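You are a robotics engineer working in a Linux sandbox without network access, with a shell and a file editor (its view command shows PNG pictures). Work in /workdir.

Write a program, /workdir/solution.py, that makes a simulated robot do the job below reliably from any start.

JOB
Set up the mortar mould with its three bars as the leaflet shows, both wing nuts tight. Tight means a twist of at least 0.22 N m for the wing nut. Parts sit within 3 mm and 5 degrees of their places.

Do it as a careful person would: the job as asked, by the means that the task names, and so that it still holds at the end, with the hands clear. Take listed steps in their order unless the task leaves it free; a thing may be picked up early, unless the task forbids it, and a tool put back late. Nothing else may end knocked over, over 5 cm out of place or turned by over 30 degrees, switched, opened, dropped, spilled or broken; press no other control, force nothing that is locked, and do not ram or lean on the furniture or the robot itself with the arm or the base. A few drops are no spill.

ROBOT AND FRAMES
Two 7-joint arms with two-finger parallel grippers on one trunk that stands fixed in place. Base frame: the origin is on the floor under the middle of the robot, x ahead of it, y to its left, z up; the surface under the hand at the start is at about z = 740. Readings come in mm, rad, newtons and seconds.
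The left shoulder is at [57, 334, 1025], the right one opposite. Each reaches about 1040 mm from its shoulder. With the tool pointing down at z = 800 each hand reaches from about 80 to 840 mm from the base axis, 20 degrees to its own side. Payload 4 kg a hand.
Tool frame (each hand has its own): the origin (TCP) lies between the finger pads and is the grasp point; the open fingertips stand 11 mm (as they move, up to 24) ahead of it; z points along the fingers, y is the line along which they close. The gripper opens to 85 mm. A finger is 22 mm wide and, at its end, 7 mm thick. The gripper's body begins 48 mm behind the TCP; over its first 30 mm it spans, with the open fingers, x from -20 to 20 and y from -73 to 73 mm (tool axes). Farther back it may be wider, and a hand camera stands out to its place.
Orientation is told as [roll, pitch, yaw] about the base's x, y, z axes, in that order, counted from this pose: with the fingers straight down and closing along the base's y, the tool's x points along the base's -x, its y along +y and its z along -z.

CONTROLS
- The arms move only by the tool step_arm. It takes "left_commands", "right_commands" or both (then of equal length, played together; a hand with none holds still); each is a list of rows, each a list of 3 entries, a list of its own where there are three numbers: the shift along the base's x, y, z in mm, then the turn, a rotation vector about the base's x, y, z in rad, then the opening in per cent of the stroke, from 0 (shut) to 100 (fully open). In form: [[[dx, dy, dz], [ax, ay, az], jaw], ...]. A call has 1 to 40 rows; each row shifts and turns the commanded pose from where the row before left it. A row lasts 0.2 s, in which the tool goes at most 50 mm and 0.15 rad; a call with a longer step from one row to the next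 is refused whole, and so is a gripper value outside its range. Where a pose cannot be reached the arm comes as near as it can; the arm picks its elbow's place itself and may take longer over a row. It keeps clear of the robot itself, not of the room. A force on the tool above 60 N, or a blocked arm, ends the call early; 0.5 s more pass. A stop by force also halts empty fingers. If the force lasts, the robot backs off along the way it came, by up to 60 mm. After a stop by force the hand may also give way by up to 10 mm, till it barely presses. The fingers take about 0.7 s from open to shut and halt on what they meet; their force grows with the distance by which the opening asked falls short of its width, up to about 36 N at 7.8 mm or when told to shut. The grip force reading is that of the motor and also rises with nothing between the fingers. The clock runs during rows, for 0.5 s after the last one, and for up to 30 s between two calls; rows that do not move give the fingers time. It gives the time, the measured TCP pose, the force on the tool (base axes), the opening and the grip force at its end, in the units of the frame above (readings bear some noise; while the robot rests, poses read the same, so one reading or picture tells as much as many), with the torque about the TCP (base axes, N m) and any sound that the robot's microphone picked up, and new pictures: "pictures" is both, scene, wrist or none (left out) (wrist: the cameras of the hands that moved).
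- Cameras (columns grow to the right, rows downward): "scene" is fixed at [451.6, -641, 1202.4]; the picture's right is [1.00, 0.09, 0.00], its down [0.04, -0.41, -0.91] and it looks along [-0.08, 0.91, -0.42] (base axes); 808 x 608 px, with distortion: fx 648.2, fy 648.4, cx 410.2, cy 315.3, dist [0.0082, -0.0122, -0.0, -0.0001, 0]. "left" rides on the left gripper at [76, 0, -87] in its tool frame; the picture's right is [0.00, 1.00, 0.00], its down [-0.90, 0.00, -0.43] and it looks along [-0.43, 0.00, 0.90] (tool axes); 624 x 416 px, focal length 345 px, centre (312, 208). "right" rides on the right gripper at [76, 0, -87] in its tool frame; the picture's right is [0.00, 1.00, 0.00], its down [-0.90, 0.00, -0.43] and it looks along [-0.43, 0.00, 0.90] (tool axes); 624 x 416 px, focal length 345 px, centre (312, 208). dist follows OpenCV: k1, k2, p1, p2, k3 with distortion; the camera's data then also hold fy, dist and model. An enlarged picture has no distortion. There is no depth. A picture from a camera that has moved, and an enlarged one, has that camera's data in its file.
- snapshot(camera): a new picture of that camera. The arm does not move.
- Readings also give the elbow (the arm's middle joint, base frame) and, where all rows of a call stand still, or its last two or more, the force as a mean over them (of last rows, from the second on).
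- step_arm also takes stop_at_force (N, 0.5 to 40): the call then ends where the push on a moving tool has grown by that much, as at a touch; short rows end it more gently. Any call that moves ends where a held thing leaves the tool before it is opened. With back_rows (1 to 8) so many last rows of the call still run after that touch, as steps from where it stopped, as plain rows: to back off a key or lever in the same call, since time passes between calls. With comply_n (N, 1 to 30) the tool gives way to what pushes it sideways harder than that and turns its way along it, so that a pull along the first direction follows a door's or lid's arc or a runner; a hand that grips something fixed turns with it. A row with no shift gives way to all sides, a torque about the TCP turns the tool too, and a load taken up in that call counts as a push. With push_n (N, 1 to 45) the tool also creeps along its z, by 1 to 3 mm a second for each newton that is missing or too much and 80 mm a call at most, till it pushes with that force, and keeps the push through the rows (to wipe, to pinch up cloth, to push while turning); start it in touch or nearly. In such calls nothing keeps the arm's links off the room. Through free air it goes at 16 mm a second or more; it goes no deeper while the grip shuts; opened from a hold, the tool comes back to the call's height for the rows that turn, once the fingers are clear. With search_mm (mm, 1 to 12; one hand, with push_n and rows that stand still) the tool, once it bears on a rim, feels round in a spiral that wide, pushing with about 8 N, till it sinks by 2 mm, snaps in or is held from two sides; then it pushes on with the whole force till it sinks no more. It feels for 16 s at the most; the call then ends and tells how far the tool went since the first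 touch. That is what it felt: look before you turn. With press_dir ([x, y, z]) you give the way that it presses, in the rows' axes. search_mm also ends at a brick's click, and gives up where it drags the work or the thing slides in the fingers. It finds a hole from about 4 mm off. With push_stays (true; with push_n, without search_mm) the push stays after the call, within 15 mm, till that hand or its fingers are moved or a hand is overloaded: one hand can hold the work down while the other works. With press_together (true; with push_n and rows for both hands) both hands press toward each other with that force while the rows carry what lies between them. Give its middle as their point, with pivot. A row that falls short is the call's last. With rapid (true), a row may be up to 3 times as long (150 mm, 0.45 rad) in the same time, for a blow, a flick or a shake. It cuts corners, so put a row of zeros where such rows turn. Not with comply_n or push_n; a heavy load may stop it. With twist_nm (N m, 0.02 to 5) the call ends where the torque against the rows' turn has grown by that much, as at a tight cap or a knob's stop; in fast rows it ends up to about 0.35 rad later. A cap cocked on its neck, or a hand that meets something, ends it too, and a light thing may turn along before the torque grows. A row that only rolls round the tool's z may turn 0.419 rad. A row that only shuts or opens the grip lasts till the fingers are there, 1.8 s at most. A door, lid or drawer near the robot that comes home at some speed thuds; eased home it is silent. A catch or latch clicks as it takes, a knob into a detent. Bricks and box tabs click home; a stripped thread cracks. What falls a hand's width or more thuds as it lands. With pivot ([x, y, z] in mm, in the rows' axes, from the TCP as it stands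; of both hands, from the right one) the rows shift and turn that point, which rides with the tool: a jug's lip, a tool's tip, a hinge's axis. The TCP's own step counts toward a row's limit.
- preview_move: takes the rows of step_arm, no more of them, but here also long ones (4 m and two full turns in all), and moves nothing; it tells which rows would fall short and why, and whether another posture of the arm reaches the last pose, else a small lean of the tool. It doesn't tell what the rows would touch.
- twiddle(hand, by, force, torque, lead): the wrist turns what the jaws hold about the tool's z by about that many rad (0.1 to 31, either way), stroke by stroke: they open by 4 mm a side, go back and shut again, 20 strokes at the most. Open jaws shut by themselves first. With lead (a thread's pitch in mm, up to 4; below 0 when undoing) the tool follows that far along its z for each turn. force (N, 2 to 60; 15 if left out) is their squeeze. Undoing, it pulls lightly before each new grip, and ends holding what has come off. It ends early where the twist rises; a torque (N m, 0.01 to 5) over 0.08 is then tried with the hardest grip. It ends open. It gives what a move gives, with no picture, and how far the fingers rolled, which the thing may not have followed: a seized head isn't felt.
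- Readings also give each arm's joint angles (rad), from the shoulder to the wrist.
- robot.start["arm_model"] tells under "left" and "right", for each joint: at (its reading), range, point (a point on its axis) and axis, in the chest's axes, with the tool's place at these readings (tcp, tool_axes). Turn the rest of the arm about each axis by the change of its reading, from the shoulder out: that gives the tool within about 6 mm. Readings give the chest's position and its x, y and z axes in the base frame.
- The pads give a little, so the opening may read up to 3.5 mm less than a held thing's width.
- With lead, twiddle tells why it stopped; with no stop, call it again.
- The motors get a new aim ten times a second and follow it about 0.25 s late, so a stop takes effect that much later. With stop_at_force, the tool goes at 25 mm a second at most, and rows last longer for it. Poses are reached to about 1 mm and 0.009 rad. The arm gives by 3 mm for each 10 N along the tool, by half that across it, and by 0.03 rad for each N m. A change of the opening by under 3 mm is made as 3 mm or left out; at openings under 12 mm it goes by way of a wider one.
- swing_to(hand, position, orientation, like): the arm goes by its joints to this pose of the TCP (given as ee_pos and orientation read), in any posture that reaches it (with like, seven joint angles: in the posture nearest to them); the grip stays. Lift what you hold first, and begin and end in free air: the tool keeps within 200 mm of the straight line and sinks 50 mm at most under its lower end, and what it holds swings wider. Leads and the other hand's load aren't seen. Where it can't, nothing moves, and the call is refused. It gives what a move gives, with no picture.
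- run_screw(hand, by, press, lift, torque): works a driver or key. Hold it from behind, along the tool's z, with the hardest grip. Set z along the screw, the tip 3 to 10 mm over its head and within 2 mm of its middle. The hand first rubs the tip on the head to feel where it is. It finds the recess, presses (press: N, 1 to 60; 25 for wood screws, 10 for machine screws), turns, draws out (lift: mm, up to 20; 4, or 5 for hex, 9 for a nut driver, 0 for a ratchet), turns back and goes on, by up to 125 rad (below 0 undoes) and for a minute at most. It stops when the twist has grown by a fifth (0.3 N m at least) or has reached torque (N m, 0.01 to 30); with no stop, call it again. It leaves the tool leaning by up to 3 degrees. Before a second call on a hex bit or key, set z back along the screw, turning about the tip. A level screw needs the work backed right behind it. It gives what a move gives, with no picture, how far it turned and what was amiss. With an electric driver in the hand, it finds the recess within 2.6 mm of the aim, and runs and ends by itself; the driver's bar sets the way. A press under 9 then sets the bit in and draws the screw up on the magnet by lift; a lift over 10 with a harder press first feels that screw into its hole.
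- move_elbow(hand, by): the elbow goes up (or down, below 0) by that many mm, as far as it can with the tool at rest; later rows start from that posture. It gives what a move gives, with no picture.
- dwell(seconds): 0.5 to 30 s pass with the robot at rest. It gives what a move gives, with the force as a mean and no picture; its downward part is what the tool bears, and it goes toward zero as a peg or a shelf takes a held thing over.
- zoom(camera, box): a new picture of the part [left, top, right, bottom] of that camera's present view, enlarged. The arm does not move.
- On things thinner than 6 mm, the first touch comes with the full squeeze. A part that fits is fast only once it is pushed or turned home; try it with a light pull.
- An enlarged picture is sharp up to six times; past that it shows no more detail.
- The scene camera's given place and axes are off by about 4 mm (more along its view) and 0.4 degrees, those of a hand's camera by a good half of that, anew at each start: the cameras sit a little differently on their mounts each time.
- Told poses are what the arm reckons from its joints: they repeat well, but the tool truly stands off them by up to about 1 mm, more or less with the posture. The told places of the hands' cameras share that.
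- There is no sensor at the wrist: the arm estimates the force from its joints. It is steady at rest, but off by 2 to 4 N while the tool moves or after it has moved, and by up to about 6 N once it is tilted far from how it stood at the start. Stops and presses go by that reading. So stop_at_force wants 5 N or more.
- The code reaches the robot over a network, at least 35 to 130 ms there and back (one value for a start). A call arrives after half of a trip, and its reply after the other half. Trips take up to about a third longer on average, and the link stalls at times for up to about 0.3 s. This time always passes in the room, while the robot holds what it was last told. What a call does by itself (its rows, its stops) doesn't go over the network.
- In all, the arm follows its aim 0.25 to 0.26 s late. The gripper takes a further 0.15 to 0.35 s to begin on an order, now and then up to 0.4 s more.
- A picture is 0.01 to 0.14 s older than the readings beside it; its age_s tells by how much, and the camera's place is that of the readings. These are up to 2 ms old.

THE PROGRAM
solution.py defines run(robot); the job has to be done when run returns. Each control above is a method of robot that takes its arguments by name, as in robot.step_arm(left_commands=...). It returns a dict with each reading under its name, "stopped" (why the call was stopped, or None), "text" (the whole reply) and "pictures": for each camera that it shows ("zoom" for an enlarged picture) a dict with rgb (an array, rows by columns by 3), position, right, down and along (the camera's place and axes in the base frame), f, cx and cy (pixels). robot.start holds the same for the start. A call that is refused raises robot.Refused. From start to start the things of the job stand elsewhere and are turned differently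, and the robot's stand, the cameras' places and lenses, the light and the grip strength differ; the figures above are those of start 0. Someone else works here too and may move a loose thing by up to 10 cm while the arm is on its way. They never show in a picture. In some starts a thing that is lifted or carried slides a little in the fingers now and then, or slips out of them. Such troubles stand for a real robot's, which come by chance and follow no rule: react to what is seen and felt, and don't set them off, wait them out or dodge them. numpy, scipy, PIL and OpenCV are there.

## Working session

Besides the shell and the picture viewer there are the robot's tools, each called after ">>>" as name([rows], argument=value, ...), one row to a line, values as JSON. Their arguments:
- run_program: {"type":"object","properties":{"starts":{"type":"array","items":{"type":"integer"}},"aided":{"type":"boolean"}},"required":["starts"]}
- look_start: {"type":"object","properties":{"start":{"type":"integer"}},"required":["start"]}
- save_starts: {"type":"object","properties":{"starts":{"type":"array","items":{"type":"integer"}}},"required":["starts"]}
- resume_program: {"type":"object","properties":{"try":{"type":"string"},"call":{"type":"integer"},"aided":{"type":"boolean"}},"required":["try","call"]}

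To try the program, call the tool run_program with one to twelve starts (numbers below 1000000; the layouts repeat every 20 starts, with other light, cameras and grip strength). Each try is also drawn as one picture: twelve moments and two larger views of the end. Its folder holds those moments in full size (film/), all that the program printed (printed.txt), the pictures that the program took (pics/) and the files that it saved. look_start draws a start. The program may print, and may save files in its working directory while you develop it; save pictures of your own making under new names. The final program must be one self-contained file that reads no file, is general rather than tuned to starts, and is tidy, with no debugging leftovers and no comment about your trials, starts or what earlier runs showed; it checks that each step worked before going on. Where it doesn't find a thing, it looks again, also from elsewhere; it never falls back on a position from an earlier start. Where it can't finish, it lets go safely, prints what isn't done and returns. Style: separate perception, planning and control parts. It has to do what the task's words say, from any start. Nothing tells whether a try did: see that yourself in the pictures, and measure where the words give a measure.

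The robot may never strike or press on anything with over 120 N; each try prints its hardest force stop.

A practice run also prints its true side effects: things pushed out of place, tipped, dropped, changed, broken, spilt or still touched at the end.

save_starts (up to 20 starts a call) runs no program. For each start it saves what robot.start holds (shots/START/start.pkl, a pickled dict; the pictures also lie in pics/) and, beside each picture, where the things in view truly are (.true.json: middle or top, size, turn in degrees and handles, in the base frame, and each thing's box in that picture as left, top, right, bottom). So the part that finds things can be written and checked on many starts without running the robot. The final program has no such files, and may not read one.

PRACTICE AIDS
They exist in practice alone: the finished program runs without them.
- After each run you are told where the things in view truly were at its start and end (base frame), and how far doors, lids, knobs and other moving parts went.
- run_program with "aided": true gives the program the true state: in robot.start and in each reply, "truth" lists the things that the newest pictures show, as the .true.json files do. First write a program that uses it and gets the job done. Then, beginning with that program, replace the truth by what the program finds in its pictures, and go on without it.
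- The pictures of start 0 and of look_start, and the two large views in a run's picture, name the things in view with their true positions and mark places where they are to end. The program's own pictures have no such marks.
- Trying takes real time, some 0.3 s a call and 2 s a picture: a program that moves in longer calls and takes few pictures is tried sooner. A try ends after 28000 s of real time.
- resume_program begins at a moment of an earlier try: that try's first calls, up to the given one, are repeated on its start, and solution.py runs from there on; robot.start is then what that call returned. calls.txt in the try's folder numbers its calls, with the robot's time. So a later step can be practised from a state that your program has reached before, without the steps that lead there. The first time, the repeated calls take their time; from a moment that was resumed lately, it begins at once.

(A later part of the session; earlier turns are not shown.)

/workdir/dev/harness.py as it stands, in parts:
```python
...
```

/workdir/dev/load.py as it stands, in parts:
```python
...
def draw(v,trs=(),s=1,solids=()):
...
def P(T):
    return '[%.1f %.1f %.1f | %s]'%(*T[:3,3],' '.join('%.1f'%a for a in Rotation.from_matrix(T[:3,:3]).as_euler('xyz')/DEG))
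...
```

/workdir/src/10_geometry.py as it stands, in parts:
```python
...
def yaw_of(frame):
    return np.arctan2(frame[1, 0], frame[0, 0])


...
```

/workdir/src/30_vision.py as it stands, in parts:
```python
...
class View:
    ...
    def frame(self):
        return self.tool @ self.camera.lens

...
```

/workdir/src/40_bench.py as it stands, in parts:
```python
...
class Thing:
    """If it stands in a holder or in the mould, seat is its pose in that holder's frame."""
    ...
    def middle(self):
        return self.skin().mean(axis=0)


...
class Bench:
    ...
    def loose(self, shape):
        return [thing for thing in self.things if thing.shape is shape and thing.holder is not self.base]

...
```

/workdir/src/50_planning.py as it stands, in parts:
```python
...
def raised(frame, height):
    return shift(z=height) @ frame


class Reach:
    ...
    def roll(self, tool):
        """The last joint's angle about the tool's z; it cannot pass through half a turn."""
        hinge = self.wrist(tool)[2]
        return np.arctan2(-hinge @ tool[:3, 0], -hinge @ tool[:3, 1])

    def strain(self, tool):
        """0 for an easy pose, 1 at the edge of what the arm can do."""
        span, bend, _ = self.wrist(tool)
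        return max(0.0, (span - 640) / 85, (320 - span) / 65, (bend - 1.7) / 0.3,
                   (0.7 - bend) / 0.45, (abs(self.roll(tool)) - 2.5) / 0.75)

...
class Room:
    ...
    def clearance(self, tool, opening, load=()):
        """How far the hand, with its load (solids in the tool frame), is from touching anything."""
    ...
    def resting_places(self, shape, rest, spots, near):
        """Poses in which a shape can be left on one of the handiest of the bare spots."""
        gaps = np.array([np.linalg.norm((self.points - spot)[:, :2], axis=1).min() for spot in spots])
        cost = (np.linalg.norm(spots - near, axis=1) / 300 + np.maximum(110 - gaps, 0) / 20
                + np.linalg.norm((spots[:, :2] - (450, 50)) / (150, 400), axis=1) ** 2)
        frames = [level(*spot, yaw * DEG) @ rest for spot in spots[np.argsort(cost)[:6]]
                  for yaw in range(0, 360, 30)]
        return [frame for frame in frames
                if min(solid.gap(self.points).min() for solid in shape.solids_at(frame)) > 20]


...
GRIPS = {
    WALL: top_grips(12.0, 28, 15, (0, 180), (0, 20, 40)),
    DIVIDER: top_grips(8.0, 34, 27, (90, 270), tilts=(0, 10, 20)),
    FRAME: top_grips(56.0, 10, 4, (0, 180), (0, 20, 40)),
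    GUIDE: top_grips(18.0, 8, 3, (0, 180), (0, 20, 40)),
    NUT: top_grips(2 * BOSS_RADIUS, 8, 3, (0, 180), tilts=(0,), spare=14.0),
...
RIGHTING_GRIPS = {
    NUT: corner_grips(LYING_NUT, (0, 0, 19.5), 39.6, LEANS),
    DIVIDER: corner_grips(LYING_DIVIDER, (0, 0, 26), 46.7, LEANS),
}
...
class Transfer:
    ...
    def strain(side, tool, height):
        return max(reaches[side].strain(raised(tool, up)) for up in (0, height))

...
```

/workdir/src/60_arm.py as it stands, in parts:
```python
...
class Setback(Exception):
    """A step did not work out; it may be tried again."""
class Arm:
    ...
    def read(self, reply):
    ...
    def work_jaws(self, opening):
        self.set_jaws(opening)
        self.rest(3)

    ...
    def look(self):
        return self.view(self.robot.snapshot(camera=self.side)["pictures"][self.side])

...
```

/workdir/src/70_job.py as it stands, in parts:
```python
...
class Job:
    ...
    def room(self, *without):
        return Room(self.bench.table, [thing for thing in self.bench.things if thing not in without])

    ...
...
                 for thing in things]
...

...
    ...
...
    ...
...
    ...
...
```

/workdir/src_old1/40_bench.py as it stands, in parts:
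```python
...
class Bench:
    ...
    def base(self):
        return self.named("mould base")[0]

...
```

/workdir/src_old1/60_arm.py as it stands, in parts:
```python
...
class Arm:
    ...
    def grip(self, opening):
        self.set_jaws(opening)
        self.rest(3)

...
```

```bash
        """How far the thing has to rise to be clear of what it stands in."""
        sunk = thing.holder.skin()[:, 2].max() - thing.frame[2, 3] if thing.holder else 0.0
        return 15.0 + max(sunk, 0.0)

    def plan(self, things, grips, goals, entry):
        plans = [plan_transfer(self.reaches, thing, grips, goals, self.room(thing), self.lift_for(thing), entry)
                 for thing in things]
        return min(filter(None, plans), key=lambda plan: plan.cost, default=None)

    def pick(self, arm, thing, grip):
        self.hover(arm, thing.frame @ grip.hold, 70)
        for height in (30, 0):
            before = thing.frame
            if not self.bench.follow(thing, arm.look()) or angle_between(before, thing.frame) > 1:
                raise Setback(f"the {thing.name} is not where it was")
            arm.set_jaws(grip.opening)
            if not arm.move(raised(thing.frame @ grip.hold, height), pace=5, stop_at_force=10):
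                self.bench.forget(thing)
                raise Setback(f"the hand met something on its way down to the {thing.name}")
        arm.work_jaws(0)
        arm.grip = grip
        if not arm.holding():
            self.bench.forget(thing)
            raise Setback(f"the fingers missed the {thing.name}")
        lift = self.lift_for(thing)
        off_centre = (inverse(arm.tool) @ thing.frame @ grip.hold)[1, 3]
        arm.load, arm.origin = thing, Thing(thing.shape, thing.frame, thing.holder, thing.seat)
        arm.hold = inverse(thing.frame) @ arm.tool @ shift(y=off_centre)
        thing.holder = thing.seat = None
        arm.move(raised(arm.aim, lift), pace=8)

    def let_go(self, arm):
        """Opens the fingers and draws them up and away."""
        arm.load = None
        arm.work_jaws(arm.grip.release)
        arm.move(raised(arm.aim, 30), pace=15)
        arm.set_jaws(FULL_OPENING)
        arm.move(arm.reach.eased(raised(arm.aim, 40)))

    def set_down(self, arm, goal):
        """Leaves the load as goal (a Thing) says."""
        entry = self.lift_for(goal)
        self.travel(arm, raised(goal.frame, entry + 5) @ arm.hold)
        for height in (entry - 8, 0):
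            self.bench.follow_load(arm.load, arm.tool @ inverse(arm.hold), arm.look())
            arm.hold = inverse(arm.load.frame) @ arm.tool
            if not arm.move(raised(goal.frame, height) @ arm.hold, pace=2, stop_at_force=7):
                break
        self.bench.put(arm.load, goal.frame, goal.holder, goal.seat)
        self.let_go(arm)

    def rearrange(self, things):
        """Stands one of the things up on a handy spot or, failing that, lays it down there."""
        bench, shape = self.bench, things[0].shape
        grips = GRIPS[shape] + RIGHTING_GRIPS.get(shape, [])
        rests = [stance.rest for stance in LAID_OUT + FALLEN if stance.shape is shape]
        for rest, thing in itertools.product(sorted(rests, key=lambda rest: -rest[2, 2]), things):
            goals = self.room(thing).resting_places(shape, rest, bench.spots, thing.middle())
            plan = self.plan([thing], grips, goals, 20)
            if plan:
                arm = self.arms[plan.side]
                self.pick(arm, thing, plan.grip)
                return self.set_down(arm, Thing(shape, goals[plan.goal]))
        raise Setback(f"the {shape.name} cannot be gripped where it lies")

    def free_hands(self):
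        """After a setback: puts back what is still held and draws the hands up."""
        for arm in self.arms.values():
            if arm.load and arm.holding():
                self.set_down(arm, arm.origin)
            if arm.load:
                arm.load.frame = arm.tool @ inverse(arm.hold)
                self.bench.forget(arm.load)
            if arm.jaw < 100:
                self.let_go(arm)

    # ---- building in

    def fetch(self, step):
        """Picks up a part for the step so that it can be built in; gives the arm and the seat."""
        bench = self.bench
        for _ in range(3):
            parts = bench.loose(step.shape)
            goals = [raised(bench.base.frame @ seat, step.entry - step.depth) for seat in step.seats]
            plan = self.plan(parts, GRIPS[step.shape], goals, step.depth + 20)
            if plan:
                arm = self.arms[plan.side]
                if self.measurer is not arm:
                    self.hover(arm, goals[plan.goal] @ plan.grip.hold, 70)
                    self.measure_mould(arm.look(), KIT)
                    self.measurer = arm
                self.pick(arm, plan.thing, plan.grip)
                return arm, step.seats[plan.goal]
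            self.rearrange(parts)
        raise Setback(f"no hand can bring the {step.shape.name} to its place")

    def insert(self, arm, step, seat):
        """Lowers the load into the seat, as far as the fingers have room to go along."""
        def above(height, probe=(0, 0)):
            return raised(self.bench.base.frame @ shift(*probe) @ seat, height) @ arm.hold

        self.travel(arm, above(step.entry + 18))
        room, low = self.room(arm.load), step.entry - step.depth
        while low > 0 and room.clearance(above(low - 1), arm.grip.release) > 2.5:
            low -= 1
        for probe in PROBES:
            for _ in range(2):
                view = arm.look()
                self.measure_hold(arm, view)
                self.measure_mould(view, step.marks, NEARBY / 2)
                arm.trim(above(step.entry + 3, probe))
            arm.aim = above(step.entry + 3, probe)
            arm.move(above(low if low > 0 else -2, probe), pace=2, stop_at_force=8)
            if arm.tool[2, 3] - above(0)[2, 3] < step.entry - step.depth + 2:
                return
            arm.move(above(step.entry + 4, probe), pace=5)
        raise Setback(f"the {step.shape.name} does not go in")

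    def check(self, arm, part, step):
        view = arm.look()
        self.measure_mould(view, step.marks)
        height = self.bench.above_seat(part, view, step.entry)
        if height is None or height > 2.5:
            self.bench.forget(part)
            raise Setback(f"the {part.name} does not sit in its place")

    def build_in(self, step):
        self.find((BASE, step.shape))
        arm, seat = self.fetch(step)
        part, base = arm.load, self.bench.base
        if part.shape is NUT:
            seat = self.seat_for_turning(arm, seat)
        self.insert(arm, step, seat)
        if part.shape is NUT:
            seat = self.screw_down(arm, seat)
        self.bench.put(part, base.frame @ seat, base, seat)
        self.let_go(arm)
        self.check(arm, part, step)

    def seat_for_turning(self, arm, seat):
        """The nut's seat, turned so that the hand has most ease and room for half a turn from it."""
        room = self.room(arm.load)

        def trouble(seat):
            first = self.bench.base.frame @ seat @ arm.hold
            least = min(room.clearance(raised(first, 6) @ turn(angle * Z), 48) for angle in np.linspace(0, np.pi, 7))
            return abs(arm.reach.roll(first) + 1.6) + max(0.0, 6.0 - least)
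        return min((seat @ turn(yaw * DEG * Z) for yaw in range(0, 360, 10)), key=trouble)

    def screw_down(self, arm, seat):
        start = self.bench.base.frame @ seat @ GRIP_ON_STUD(arm)
        arm.roll(np.pi, 0.25, push_n=5)
        arm.load = None
        for stroke in range(16):
            arm.work_jaws(48)
            arm.roll(-np.pi)
            arm.trim(raised(start, 1))
            arm.work_jaws(0)
            if not arm.roll(np.pi, 0.3 if stroke < 7 else 0.1, twist_nm=0.35):
                break
        EXPERIMENT(self, arm)
        return seat @ turn((yaw_of(arm.tool) - yaw_of(start)) * Z)

    def carry_out(self, step):
        for _ in range(TRIES):
            try:
                self.free_hands()
                self.build_in(step)
                return True
            except Setback as setback:
                print(f"Setback with {step.title}: {setback}.")
        return False

    def withdraw(self):
        for _ in range(3):
            try:
                self.free_hands()
                for arm in self.arms.values():
                    self.go(arm, PARKED[arm.side])
                return
            except Setback as setback:
                print(f"Setback with clearing the hands: {setback}.")
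E
cat > src/90_main.py <<'E'


def run(robot):
    job, steps = Job(robot), list(STEPS)
    while steps and job.carry_out(steps[0]):
        steps.pop(0)
    job.withdraw()
    print("Not done: " + "; ".join(step.title for step in steps) if steps else "The mould is set up.")
E
cat > dev/harness.py <<'E'
exec(open('/workdir/dev/load.py').read())
import traceback,functools
LOG=open('log.txt','a');STATE={'calls':0,'t':0,'n':0,'depth':0,'keep':True}
def fmt(a):
    if isinstance(a,(float,np.floating)):return '%.2f'%a
    if isinstance(a,(Thing,Shape)):return a.name
    if isinstance(a,Arm):return a.side[0].upper()
    if isinstance(a,Step):return a.title
    if isinstance(a,np.ndarray) and a.shape==(4,4):return P(a)
    if isinstance(a,Grip):return 'grip'+P(a.hold)
    if isinstance(a,(list,tuple)) and a and isinstance(a[0],(Thing,Shape)):return '/'.join(x.name for x in a)
    return str(a)
def log(*a):print('%d %.0fs'%(STATE['calls'],STATE['t']),*map(fmt,a),file=LOG,flush=True)
def print_(*a,**k):
    if not k:log('PRINT',*a)
    _print(*a,**k)
import builtins;_print=builtins.print;print=print_
_fit=fit
def fit(shape,frame,views,*a,**k):
    f=_fit(shape,frame,views,*a,**k)
    if len(views)==1 and shape.name!='pads':
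        fr=sys._getframe(1)
        while fr.f_code.co_name in('<genexpr>','fit_either_way'):fr=fr.f_back
        others=k.get('others',a[1] if len(a)>1 else ())
        STATE['n']+=1
        log('  #%d'%STATE['n'],fr.f_code.co_name,shape.name,'sup %.2f n%d'%(f.support,f.seen),np.round(six(inverse(frame)@f.frame),1))
        if STATE['keep']:
            os.makedirs('dbg',exist_ok=True)
            cv2.imwrite('dbg/%03d.jpg'%STATE['n'],draw(views[0],[Trace(views[0],shape,f.frame,others).search(2)],1.5),[1,80])
            pickle.dump(dict(call=STATE['calls'],view={**pack(views[0]),'rgb':None,'png':cv2.imencode('.png',views[0].rgb.astype(np.uint8))[1]},shape=shape.name,frame=frame,result=f.frame,others=[(s.corners.astype('f4'),s.planes.astype('f4')) for s in others]),open('dbg/%03d.pkl'%STATE['n'],'wb'))
    return f
def wrap_method(cls,name,before=None,after=None):
    f=getattr(cls,name)
    def g(self,*a,**k):
        if before:before(self,*a,**k)
        t=time.process_time();out=f(self,*a,**k);STATE['dt']=time.process_time()-t
        if after:after(out,self,*a,**k)
        return out
    setattr(cls,name,g)
def state(arm):return 'F%s M%s op%.1f q7 %.2f'%(np.round(arm.force,1),np.round(arm.moment,2),arm.opening,arm.joints[6])
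def keep_views(bench,views,area):
    STATE['rev']=STATE.get('rev',0)+1
    pickle.dump(dict(views=[pack(v) for v in views],area=area,bench=dump_bench(bench)),open('revise%d.pkl'%STATE['rev'],'wb'))
    log('revise%d'%STATE['rev'],len(views),'views; lost',[t.name for t in bench.lost] if len(bench.lost)<9 else 'all')
_accept=Bench.accept
def accept(self,s):
    s=sorted(s,key=lambda p:-p[0]);before=list(self.lost);_accept(self,s)
    got=[t for t in before if t not in self.lost];used=[any(x.frame is t.frame for t in got) for m,x in s]
    if s:log('  accept','; '.join('%s %.2f %s'%(x.name,m,np.round(x.frame[:3,3]).astype(int) if len(before)<5 else '') for (m,x),u in zip(s,used) if u),'| rejected',' '.join('%s %.2f'%(x.name,m) for (m,x) in [p for p,u in zip(s,used) if not u][:3]))
Bench.accept=accept
wrap_method(Bench,'revise',keep_views,lambda o,b,*a:log('  revised in %.0fs; lost'%STATE['dt'],[t.name for t in b.lost]))
wrap_method(Bench,'above_seat',None,lambda o,b,t,*a:log('  above_seat',t,o))
wrap_method(Job,'plan',None,lambda o,j,*a:log('plan %.1fs'%STATE['dt'],*((o.thing,o.side,o.cost,o.grip,o.goal) if o else ('none',a[0]))))
wrap_method(Job,'pick',None,lambda o,j,arm,*a:log('picked',state(arm)))
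wrap_method(Job,'insert',None,lambda o,j,arm,step,seat:log('inserted',np.round(six(inverse(j.bench.base.frame@seat)@arm.tool@inverse(arm.hold)),1),state(arm)))
wrap_method(Job,'carry_out',lambda j,step:(save(j,str([x is step for x in STEPS].index(True))),log('==',step)))
wrap_method(Arm,'roll',None,lambda o,arm,a,*r,**k:k and log('  roll',a,o,'z%.1f'%arm.tool[2,3],state(arm)))
class Proxy:
    def __init__(s,r):s.r=r;s.start=r.start;s.Refused=r.Refused
    def __getattr__(s,n):
        f=getattr(s.r,n)
        def g(**k):
            STATE['calls']+=1;out=f(**k);STATE['t']=out.get('time',STATE['t']);STATE['last']=out
            side='left' if 'left_commands' in k else 'right'
            if out.get('stopped') or 'out of reach' in out.get('text',''):log('  !',n,out.get('stopped'),[l for l in out['text'].split('\n') if 'reach' in l],out.get(side+'_ee_pos'),out.get(side+'_ft_force'))
            heard=[l for l in out.get('text','').split('\n') if 'sound' in l or 'heard' in l]
            if heard:log('  ~',heard)
            return out
        return g
def save(job,tag):
    d=dict(calls=STATE['calls'],start={k:v for k,v in job.start.items() if k!='truth'},bench=dump_bench(job.bench),measurer=job.measurer and job.measurer.side,
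      arms={s:dict(aim=a.aim,jaw=a.jaw,lens=a.camera.lens,wood=a.camera.wood) for s,a in job.arms.items()})
    d['start']['pictures']={c:{k:v for k,v in p.items() if k!='rgb'} for c,p in d['start']['pictures'].items()}
    pickle.dump(d,open(f'ck_{tag}.pkl','wb'))
def begin(robot,ck=None):
    r=Proxy(robot)
    if ck is None:
        job=Job(r);job.start=r.start;return job
    d=pickle.load(open(ck,'rb'));r.start=d['start'];job=Job(r);job.start=r.start;STATE['calls']=d['calls']
    job.bench=load_bench(d['bench']);job.measurer=job.arms.get(d['measurer'])
    for s,a in job.arms.items():
        x=d['arms'][s];a.aim,a.jaw,a.camera.lens,a.camera.wood=x['aim'],x['jaw'],x['lens'],x['wood']
        a.rest(1)
    return job
def dev_run(robot,ck=None,first=0,last=99,prepare=None):
    try:
        job=begin(robot,ck);steps=list(STEPS)[first:last]
        if prepare:prepare(job)
        while steps and job.carry_out(steps[0]):steps.pop(0)
        job.withdraw()
        print("Not done: " + "; ".join(step.title for step in steps) if steps else "The mould is set up.")
        log('cpu',time.process_time())
    except Exception:log(traceback.format_exc());_print('CRASH')
E
cat >> dev/load.py <<'E'
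SHAPES={s.name:s for s in(BASE,WALL,FRAME,GUIDE,NUT,DIVIDER,BLACK_BAR,YELLOW_BAR,RACK,HOLDER,LEAFLET)}
def dump_bench(b):
    T=b.things+b.lost
    return dict(table=b.table,spots=b.spots,n=len(b.things),things=[(t.name,t.frame,T.index(t.holder) if t.holder else None,t.seat) for t in T])
def load_bench(d):
    b=Bench();b.table,b.spots=d['table'],d['spots'];T=[Thing(SHAPES[n],f,None,s) for n,f,h,s in d['things']]
    for t,x in zip(T,d['things']):t.holder=None if x[2] is None else T[x[2]]
    b.things,b.lost=T[:d['n']],T[d['n']:];b.base=[t for t in T if t.shape is BASE][0];return b
def load_dbg(path):
    d=pickle.load(open(path,'rb'));v=d['view']
    if v['rgb'] is None:v['rgb']=cv2.imdecode(v['png'],1)
    d['view']=unpack(v);d['others']=[Solid(c,p.astype(float)) for c,p in d['others']];return d
E
cat > dev/t_offline.py <<'E'
exec(open('/workdir/dev/load.py').read())
for s,path in((0,'runs/011_start0/survey.pkl'),):
    D=pickle.load(open(path,'rb'));V=[unpack(d) for d in D]
    b=Bench();t=time.time();b.map_table(V);b.revise(V,WORK_AREA);print(time.time()-t,[t.name for t in b.lost],len(b.spots))
    for t in b.things:print(t.name,P(t.frame))
    start=pickle.load(open(f'shots/{s}/start.pkl','rb'))
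    class R:start=start
    j=Job(R);j.bench=b
    for st in STEPS:
        t=time.time();goals=[raised(b.base.frame@x,st.entry-st.depth) for x in st.seats]
        p=j.plan(b.loose(st.shape),GRIPS[st.shape],goals,st.depth+20)
        if p is None:
            th=b.loose(st.shape)[0];G=j.room(th).resting_places(st.shape,pose(),b.spots,th.middle());q=j.plan([th],RIGHTING_GRIPS[st.shape],G,20);print('  right',q.side,q.cost,P(th.frame@q.grip.hold),P(G[q.goal]@q.grip.hold))
            th.frame=G[q.goal];p=j.plan([th],GRIPS[st.shape],goals,st.depth+20)
        t1=time.time();r=route(j.reaches[p.side],raised(p.thing.frame@p.grip.hold,30),raised(goals[p.goal],st.depth+18)@p.grip.hold,0,j.room(p.thing),p.grip.width,p.thing.shape.solids_at(inverse(p.grip.hold)))
        print(st.title,p.side,'%.2f'%p.cost,P(p.grip.hold),'%.1f %.1f'%(t1-t,time.time()-t1),len(r));b.put(p.thing,b.base.frame@st.seats[p.goal],b.base,st.seats[p.goal])
E
python dev/t_offline.py; df -h /workdir | tail -1; du -sh runs
```

```text
26.64922285079956 [] 302
leaflet [730.0 225.0 740.0 | 0.0 0.0 -80.2]
bar guide [419.7 248.4 739.0 | -0.0 -0.0 90.6]
hopper frame [610.1 574.6 740.0 | -0.0 0.0 92.6]
mould base [516.2 250.6 738.9 | 0.0 0.0 95.7]
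bar holder [595.4 -29.5 740.0 | -0.0 0.0 82.9]
wall [372.5 548.7 739.1 | -0.0 0.0 -70.8]
wall [444.2 571.4 740.0 | -0.0 0.0 -93.7]
wing nut [380.0 -121.0 748.2 | 90.0 -0.0 -124.3]
wing nut [381.0 80.2 748.2 | 90.0 -0.0 107.8]
divider holder [324.6 43.3 739.8 | -0.0 -0.0 90.6]
divider [323.2 109.4 744.5 | 0.3 -0.7 90.9]
black bar [595.6 -29.1 745.5 | -0.1 0.0 82.9]
black bar [602.9 25.5 745.4 | -0.5 -0.1 82.9]
yellow bar [588.8 -84.2 745.5 | -0.2 0.6 82.9]
divider [323.7 65.5 744.9 | 0.2 -0.9 91.9]
divider [325.0 -22.5 744.8 | -0.7 -0.5 92.0]
divider [324.4 21.8 745.2 | -0.1 -0.9 92.7]
a wall on its pins left 0.00 [0.0 0.0 39.5 | 180.0 0.0 180.0] 0.4 0.1 14
a wall on its pins left 0.05 [0.0 0.0 39.5 | 180.0 0.0 180.0] 0.2 0.1 20
a divider in its grooves left 0.00 [0.0 0.0 51.5 | 180.0 0.0 -90.0] 0.2 0.1 12
a divider in its grooves left 0.00 [0.0 0.0 51.5 | 180.0 0.0 -90.0] 0.2 0.0 12
a divider in its grooves left 0.00 [0.0 0.0 51.5 | 180.0 0.0 -90.0] 0.1 0.0 13
a divider in its grooves left 0.03 [0.0 0.0 51.5 | 180.0 0.0 -90.0] 0.1 0.0 13
the hopper frame left 0.00 [0.0 0.0 24.0 | 180.0 0.0 180.0] 0.2 0.0 14
the bar guide left 0.50 [0.0 0.0 27.4 | 180.0 0.0 180.0] 0.4 0.0 7
  right left 1.1013179429137607 [358.2 -106.1 765.7 | -180.0 40.0 145.7] [434.8 -128.8 766.4 | -180.0 -50.0 30.0]
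a wing nut, tight left 0.00 [0.0 0.0 27.4 | 180.0 0.0 180.0] 0.7 0.0 13
/dev/vda        252G  1.9G   80G   3% /
380M	runsTraceback (most recent call last):
  File "/workdir/dev/t_offline.py", line 13, in <module>
    th=b.loose(st.shape)[0];G=j.room(th).resting_places(st.shape,pose(),b.spots,th.middle());q=j.plan([th],RIGHTING_GRIPS[st.shape],G,20);print('  right',q.side,q.cost,P(th.frame@q.grip.hold),P(G[q.goal]@q.grip.hold))
                                                                                                                                                          ^^^^^^
AttributeError: 'NoneType' object has no attribute 'side'
```

```bash
cd /workdir && cat > /tmp/t.py <<'E'
exec(open('/workdir/dev/t_offline.py').read().split("    for st in STEPS:")[0].replace("    for t in b.things:print(t.name,P(t.frame))\n",""))
th=b.loose(NUT)[1];room=j.room(th)
for g in RIGHTING_GRIPS[NUT]:
    T=th.frame@g.hold;print(P(T),[round(r.strain(T),2) for r in j.reaches.values()],[round(room.clearance(raised(T,u),o),1) for u,o in((0,g.width),(0,g.opening),(20,g.opening))])
E
python /tmp/t.py
```

```text
26.47378444671631 [] 302
[399.5 86.2 764.0 | 180.0 -0.0 -162.2] [np.float64(0.08), 0.0] [np.float64(1.3), np.float64(3.3), np.float64(13.1)]
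[401.1 86.7 766.1 | 180.0 -15.0 -162.2] [0.0, 0.0] [np.float64(1.3), np.float64(3.2), np.float64(16.2)]
[403.0 87.3 766.5 | 180.0 -30.0 -162.2] [0.0, np.float64(0.46)] [np.float64(1.3), np.float64(3.0), np.float64(20.0)]
[404.6 87.8 766.2 | 180.0 -35.0 -162.2] [0.0, np.float64(0.72)] [np.float64(1.3), np.float64(2.9), np.float64(20.2)]
[406.1 88.3 765.8 | 180.0 -40.0 -162.2] [0.0, np.float64(0.97)] [np.float64(1.3), np.float64(2.8), np.float64(19.9)]
[407.6 88.7 765.1 | 180.0 -45.0 -162.2] [0.0, np.float64(1.75)] [np.float64(-4.3), np.float64(-4.3), np.float64(9.9)]
[409.0 89.2 764.3 | 180.0 -50.0 -162.2] [0.0, np.float64(1.93)] [np.float64(-15.9), np.float64(-15.9), np.float64(-2.7)]
[410.2 89.6 763.3 | 180.0 -55.0 -162.2] [0.0, np.float64(2.11)] [np.float64(-21.4), np.float64(-21.4), np.float64(-15.5)]
[399.5 86.2 764.0 | -180.0 0.0 17.8] [np.float64(0.08), 0.0] [np.float64(1.3), np.float64(3.3), np.float64(13.1)]
[401.1 86.7 766.1 | -180.0 15.0 17.8] [0.0, 0.0] [np.float64(1.3), np.float64(2.4), np.float64(7.6)]
[403.0 87.3 766.5 | -180.0 30.0 17.8] [0.0, np.float64(0.46)] [np.float64(-19.9), np.float64(-19.9), np.float64(-18.0)]
[404.6 87.8 766.2 | -180.0 35.0 17.8] [0.0, np.float64(0.72)] [np.float64(-20.5), np.float64(-20.5), np.float64(-20.5)]
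[406.1 88.3 765.8 | -180.0 40.0 17.8] [0.0, np.float64(0.97)] [np.float64(-20.5), np.float64(-20.5), np.float64(-20.5)]
[407.6 88.7 765.1 | -180.0 45.0 17.8] [0.0, np.float64(1.75)] [np.float64(-20.5), np.float64(-20.5), np.float64(-20.5)]
[409.0 89.2 764.3 | -180.0 50.0 17.8] [0.0, np.float64(1.93)] [np.float64(-20.5), np.float64(-20.5), np.float64(-20.5)]
[410.2 89.6 763.3 | -180.0 55.0 17.8] [0.0, np.float64(2.11)] [np.float64(-26.1), np.float64(-26.1), np.float64(-20.5)]
```

```bash
cd /workdir && python - <<'E'
p='/workdir/src/70_job.py';s=open(p).read()
a=s.index('    def rearrange(');b=s.index('    def free_hands(')
s=s[:a]+'''    def rearrange(self, things, goals):
        """Moves one of the things to a bare spot from which it is a step nearer to the goals:
        upright if that can be done, or else lying where it can be stood up."""
        shape = things[0].shape
        grips = GRIPS[shape] + RIGHTING_GRIPS.get(shape, [])
        rests = [stance.rest for stance in LAID_OUT + FALLEN if stance.shape is shape]
        for rest in sorted(rests, key=lambda rest: -rest[2, 2]):
            places = self.room().resting_places(shape, rest, self.bench.spots, things[0].middle())
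            untried = list(places)
            while plan := self.plan(things, grips, untried, 20):
                place = Thing(shape, untried.pop(plan.goal))
                if self.plan([place], grips, goals, 20):
                    self.pick(self.arms[plan.side], plan.thing, plan.grip)
                    return self.set_down(self.arms[plan.side], place)
            goals = places
        raise Setback(f"the {shape.name} cannot be gripped where it lies")

'''+s[b:]
s=s.replace("self.rearrange(parts)","self.rearrange(parts, goals)")
s=s.replace('''        start = self.bench.base.frame @ seat @ GRIP_ON_STUD(arm)
''','''        start = self.bench.base.frame @ seat @ arm.grip.hold
''')
open(p,'w').write(s)
p='/workdir/src/50_planning.py';s=open(p).read()
s=s.replace("np.argsort(cost)[:6]]","np.argsort(cost)[:20:4]]")
open(p,'w').write(s)
E
cat > solution.py <<'E'
exec(open('/workdir/dev/harness.py').read())
def EXPERIMENT(job,arm):
    log(arm.text[:300])
    arm.rest(6);log('rest',state(arm))
    for k in range(5):
        arm.roll(0.04);arm.rest(6);log('more',state(arm),'yaw %.3f'%yaw_of(arm.tool))
    arm.work_jaws(30);arm.rest(6);log('open',state(arm),'yaw %.3f'%yaw_of(arm.tool))
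    cv2.imwrite('nut%d.png'%STATE['calls'],draw(arm.look()))
def run(robot):dev_run(robot)
E
```

```text
(no output)
```

>>> run_program(starts=[0,3,6])

```text
start 0: the program ran to its end; ended at 1063 s after 341 calls; force stops 0; side effects: none; picture: runs/019_start0/film.png
truly, at the start (base frame, mm): mould base middle [516.0, 250.0, 788.0], turned -84.0 degrees; grooved wall middle [373.0, 548.0, 760.0], turned -71.0 degrees; grooved wall middle [444.0, 570.0, 760.0], turned -94.0 degrees; brass divider middle [323.0, 109.0, 766.0], turned -89.0 degrees; brass divider middle [324.0, 65.0, 766.0], turned -89.0 degrees; brass divider middle [324.0, 21.0, 766.0], turned -89.0 degrees; brass divider middle [325.0, -23.0, 766.0], turned -89.0 degrees; red hopper frame middle [610.0, 574.0, 748.0], turned -88.0 degrees; blue bar guide middle [419.0, 248.0, 746.0], turned -90.0 degrees; black collared bar middle [595.0, -29.0, 788.0], turned -97.0 degrees; yellow collared bar middle [588.0, -83.0, 788.0], turned -97.0 degrees; black collared bar middle [602.0, 26.0, 788.0], turned -97.0 degrees; wing nut middle [391.0, 83.0, 748.0], turned 108.0 degrees; wing nut middle [370.0, -115.0, 748.0], turned -126.0 degrees; bar holder middle [595.0, -29.0, 756.0], turned -97.0 degrees; leaflet middle [825.0, 236.0, 873.0], turned -81.0 degrees
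truly, at the end (base frame, mm): mould base middle [516.0, 250.0, 788.0], turned -84.0 degrees; grooved wall middle [373.0, 548.0, 760.0], turned -71.0 degrees; grooved wall middle [490.0, 248.0, 772.0], turned -85.0 degrees; brass divider middle [323.0, 109.0, 766.0], turned -89.0 degrees; brass divider middle [324.0, 65.0, 766.0], turned -89.0 degrees; brass divider middle [324.0, 21.0, 766.0], turned -89.0 degrees; brass divider middle [325.0, -23.0, 766.0], turned -89.0 degrees; red hopper frame middle [610.0, 574.0, 748.0], turned -88.0 degrees; blue bar guide middle [419.0, 248.0, 746.0], turned -90.0 degrees; black collared bar middle [595.0, -29.0, 788.0], turned -97.0 degrees; yellow collared bar middle [588.0, -83.0, 788.0], turned -97.0 degrees; black collared bar middle [602.0, 26.0, 788.0], turned -97.0 degrees; wing nut middle [391.0, 83.0, 748.0], turned 108.0 degrees; wing nut middle [370.0, -115.0, 748.0], turned -126.0 degrees
Setback with a wall on its pins: the wall does not sit in its place.
Setback with a wall on its pins: the wall is not to be seen.
Setback with a wall on its pins: the wall is not to be seen.
Setback with a wall on its pins: the wall is not to be seen.
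Setback with a wall on its pins: the wall is not to be seen.
Not done: a wall on its pins; a wall on its pins; a divider in its grooves; a divider in its grooves; a divider in its grooves; a divider in its grooves; the hopper frame; the bar guide; a wing nut, tight; a wing nut, tight; the black bar in its hole; the yellow bar in its hole; the black bar in its hole

start 3: the program ran to its end; ended at 937 s after 373 calls; force stops 3, the hardest at 64 N; side effects: none; picture: runs/019_start3/film.png
truly, at the start (base frame, mm): mould base middle [500.0, 177.0, 788.0], turned -74.0 degrees; grooved wall middle [388.0, 91.0, 760.0], turned 93.0 degrees; grooved wall middle [634.0, 410.0, 760.0], turned 38.0 degrees; brass divider middle [480.0, -83.0, 766.0], turned -90.0 degrees; brass divider middle [480.0, -127.0, 766.0], turned -90.0 degrees; brass divider middle [481.0, -171.0, 766.0], turned -90.0 degrees; brass divider middle [481.0, -215.0, 766.0], turned -90.0 degrees; red hopper frame middle [659.0, 163.0, 748.0], turned -85.0 degrees; blue bar guide middle [567.0, -241.0, 746.0], turned 83.0 degrees; black collared bar middle [675.0, -216.0, 788.0], turned -108.0 degrees; yellow collared bar middle [658.0, -268.0, 788.0], turned -108.0 degrees; black collared bar middle [691.0, -164.0, 788.0], turned -108.0 degrees; wing nut middle [828.0, -190.0, 748.0], turned -118.0 degrees; wing nut middle [688.0, -15.0, 748.0], turned -146.0 degrees; divider holder middle [481.0, -149.0, 749.0], turned -90.0 degrees; bar holder middle [675.0, -216.0, 756.0], turned -108.0 degrees
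truly, at the end (base frame, mm): mould base middle [500.0, 177.0, 788.0], turned -74.0 degrees; grooved wall middle [525.0, 185.0, 772.0], turned 106.0 degrees; grooved wall middle [475.0, 170.0, 772.0], turned -74.0 degrees; brass divider middle [520.0, 108.0, 772.0], turned -74.0 degrees; red hopper frame middle [501.0, 177.0, 800.0], turned -74.0 degrees; blue bar guide middle [501.0, 178.0, 814.0], turned 106.0 degrees; black collared bar middle [675.0, -216.0, 788.0], turned -108.0 degrees; yellow collared bar middle [658.0, -268.0, 788.0], turned -108.0 degrees; black collared bar middle [691.0, -164.0, 788.0], turned -108.0 degrees; wing nut middle [828.0, -190.0, 748.0], turned -118.0 degrees; wing nut middle [688.0, -15.0, 748.0], turned -146.0 degrees
Setback with the bar guide: the bar guide does not sit in its place.
Setback with the bar guide: the left arm stopped: stopped in row 6 (left hand): the force on the tool passed its limit at 60 N (the readings are from after the stop); the commanded pose is now the measured one.
Setback with the bar guide: the bar guide is not to be seen.
Setback with the bar guide: the left arm stopped: stopped in row 8 (left hand): the force on the tool passed its limit at 62 N (the readings are from after the stop); the commanded pose is now the measured one.
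Setback with the bar guide: the left arm stopped: stopped in row 4 (left hand): the force on the tool passed its limit at 64 N (the readings are from after the stop); the commanded pose is now the measured one.
Not done: the bar guide; a wing nut, tight; a wing nut, tight; the black bar in its hole; the yellow bar in its hole; the black bar in its hole

start 6: the program ran to its end; ended at 26 s after 8 calls; force stops 0; side effects: none; picture: runs/019_start6/film.png
truly, at the start (base frame, mm): mould base middle [548.0, 31.0, 788.0], turned -88.0 degrees; grooved wall middle [380.0, 110.0, 760.0], turned 62.0 degrees; grooved wall middle [475.0, 412.0, 760.0], turned 94.0 degrees; brass divider middle [429.0, -210.0, 766.0], turned -109.0 degrees; brass divider middle [415.0, -251.0, 766.0], turned -109.0 degrees; brass divider middle [400.0, -293.0, 766.0], turned -109.0 degrees; brass divider middle [386.0, -334.0, 766.0], turned -109.0 degrees; red hopper frame middle [605.0, 354.0, 748.0], turned -91.0 degrees; blue bar guide middle [465.0, -10.0, 746.0], turned -90.0 degrees; black collared bar middle [594.0, -220.0, 788.0], turned -104.0 degrees; yellow collared bar middle [581.0, -274.0, 788.0], turned -104.0 degrees; black collared bar middle [607.0, -167.0, 788.0], turned -104.0 degrees; wing nut middle [669.0, -208.0, 748.0], turned -98.0 degrees; wing nut middle [655.0, 9.0, 748.0], turned 36.0 degrees; divider holder middle [407.0, -272.0, 749.0], turned -109.0 degrees; bar holder middle [594.0, -220.0, 756.0], turned -104.0 degrees
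truly, at the end (base frame, mm): mould base middle [548.0, 31.0, 788.0], turned -88.0 degrees; grooved wall middle [380.0, 110.0, 760.0], turned 62.0 degrees; grooved wall middle [475.0, 412.0, 760.0], turned 94.0 degrees; brass divider middle [429.0, -210.0, 766.0], turned -109.0 degrees; brass divider middle [415.0, -251.0, 766.0], turned -109.0 degrees; brass divider middle [400.0, -293.0, 766.0], turned -109.0 degrees; brass divider middle [386.0, -334.0, 766.0], turned -109.0 degrees; red hopper frame middle [605.0, 354.0, 748.0], turned -91.0 degrees; blue bar guide middle [465.0, -10.0, 746.0], turned -90.0 degrees; black collared bar middle [594.0, -220.0, 788.0], turned -104.0 degrees; yellow collared bar middle [581.0, -274.0, 788.0], turned -104.0 degrees; black collared bar middle [607.0, -167.0, 788.0], turned -104.0 degrees; wing nut middle [669.0, -208.0, 748.0], turned -98.0 degrees; wing nut middle [655.0, 9.0, 748.0], turned 36.0 degrees; divider holder middle [407.0, -272.0, 749.0], turned -109.0 degrees
Setback with a wall on its pins: the right arm stopped: out of reach.
Setback with a wall on its pins: the right arm stopped: out of reach.
Setback with a wall on its pins: the right arm stopped: out of reach.
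Setback with a wall on its pins: the right arm stopped: out of reach.
Setback with a wall on its pins: the right arm stopped: out of reach.
Not done: a wall on its pins; a wall on its pins; a divider in its grooves; a divider in its grooves; a divider in its grooves; a divider in its grooves; the hopper frame; the bar guide; a wing nut, tight; a wing nut, tight; the black bar in its hole; the yellow bar in its hole; the black bar in its hole
```

```bash
cd /workdir; W=200 ./lg runs/019_start0 | head -40; W=330 ./lg runs/019_start6 | head -5
```

```text
0 0s == a wall on its pins
22 57s revise1 10 views; lost all
22 57s accept hopper frame 0.77 ; bar guide 0.73 ; mould base 0.65 ; wall 0.60 ; bar holder 0.55 ; wall 0.53 ; wing nut 0.48 ; wing nut 0.45 ; divider holder 0.43 | rejected divider holder 0.30 divide
22 57s accept divider 0.86 ; divider 0.83 ; divider 0.79 ; divider 0.77 ; yellow bar 0.76 ; black bar 0.74 ; black bar 0.73 | rejected black bar 0.00 yellow bar 0.00 yellow bar 0.00
22 57s revised in 26s; lost []
22 57s plan 0.5s wall left 0.00 grip[0.0 0.0 39.5 | 180.0 0.0 180.0] 0
24 90s #1 follow_mould mould sup 0.91 n261 [ 0.3 -0. -0.6 0.3 -0.4 -1.3]
26 94s #2 follow wall sup 0.90 n256 [ 0.4 0.5 -0.3 0. 0.5 2.6]
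26 94s #3 follow wall sup 0.79 n253 [-0.4 -0.5 -0.4 0. -0.3 2.5]
28 97s #4 follow wall sup 0.90 n242 [-0. -0.2 0.2 -0. 1. -2.4]
28 97s #5 follow wall sup 0.76 n235 [-0.7 0.3 -0.4 0. -0.6 -2.4]
31 102s picked F[ 1. 1. -6.] M[-0.13 0.07 -0.07] op12.0 q7 -1.12
33 106s #6 follow_load wall sup 0.95 n120 [-0.3 0.1 0.6 -0.2 7.6 3.9]
33 106s #7 follow_load wall sup 0.95 n120 [-0.3 0.1 0.6 -0.2 7.6 3.9]
33 106s #8 follow_mould mould sup 0.94 n92 [-0.2 0. 0.2 0. -0. 0.1]
37 110s #9 follow_load wall sup 0.94 n120 [-0. 0. 0.1 -0.1 0.6 0.2]
37 110s #10 follow_load wall sup 0.95 n120 [-0. 0. 0.1 -0.1 -0. 0.2]
37 110s #11 follow_mould mould sup 0.93 n89 [-0. -0.1 0. 0. -0. -2. ]
39 114s inserted [ 0.1 0.4 1.6 4. 5.3 -2.5] F[-0.1 -0.8 -5. ] M[ 0.05 -0.13 0.23] op12.0 q7 -2.01
43 118s #12 follow_mould mould sup 0.91 n239 [-0.2 0.2 -0.3 0. -0.5 2.4]
43 118s #13 above_seat wall sup 0.91 n249 [-0.5 -0. 2. -2.4 6.3 -1.8]
43 118s above_seat wall 2.63
43 118s PRINT Setback with a wall on its pins: the wall does not sit in its place.
49 131s revise2 3 views; lost ['wall']
49 131s accept | rejected wall 0.09 wall 0.09 wall 0.09
49 131s accept | rejected wall 0.21 wall 0.21 wall 0.17
49 131s revised in 2s; lost ['wall']
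71 191s revise3 10 views; lost ['wall']
71 191s accept | rejected wall 0.59 wall 0.16 wall 0.16
71 191s accept | rejected wall 0.22 wall 0.20 wall 0.18
71 191s revised in 8s; lost ['wall']
94 263s revise4 10 views; lost ['wall']
94 263s accept | rejected wall 0.63 wall 0.19 wall 0.15
94 263s accept | rejected wall 0.25 wall 0.23 wall 0.18
94 263s revised in 8s; lost ['wall']
117 341s revise5 10 views; lost ['wall']
117 341s accept | rejected wall 0.63 wall 0.17 wall 0.17
117 341s accept | rejected wall 0.24 wall 0.24 wall 0.20
117 341s revised in 8s; lost ['wall']
117 341s PRINT Setback with a wall on its pins: the wall is not to be seen.
0 0s == a wall on its pins
2 12s ! step_arm None ['right hand out of reach, approached as far as the arm can: row 14 (row 14: joint 1 at its end (1 is at the shoulder); short by 22.0 mm and 0.14 rad)'] [548.4, -111.7, 1113.2] [1.0, 0.9, -2.5]
2 12s PRINT Setback with a wall on its pins: the right arm stopped: out of reach.
3 14s ! step_arm None ['right hand out of reach, approached as far as the arm can: row 3 (row 3: joint 1 at its end (1 is at the shoulder); short by 15.0 mm and 0.087 rad)'] [549.3, -110.9, 1113.1] [-0.4, -0.7, -2.1]
3 14s PRINT Setback with a wall on its pins: the right arm stopped: out of reach.
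```

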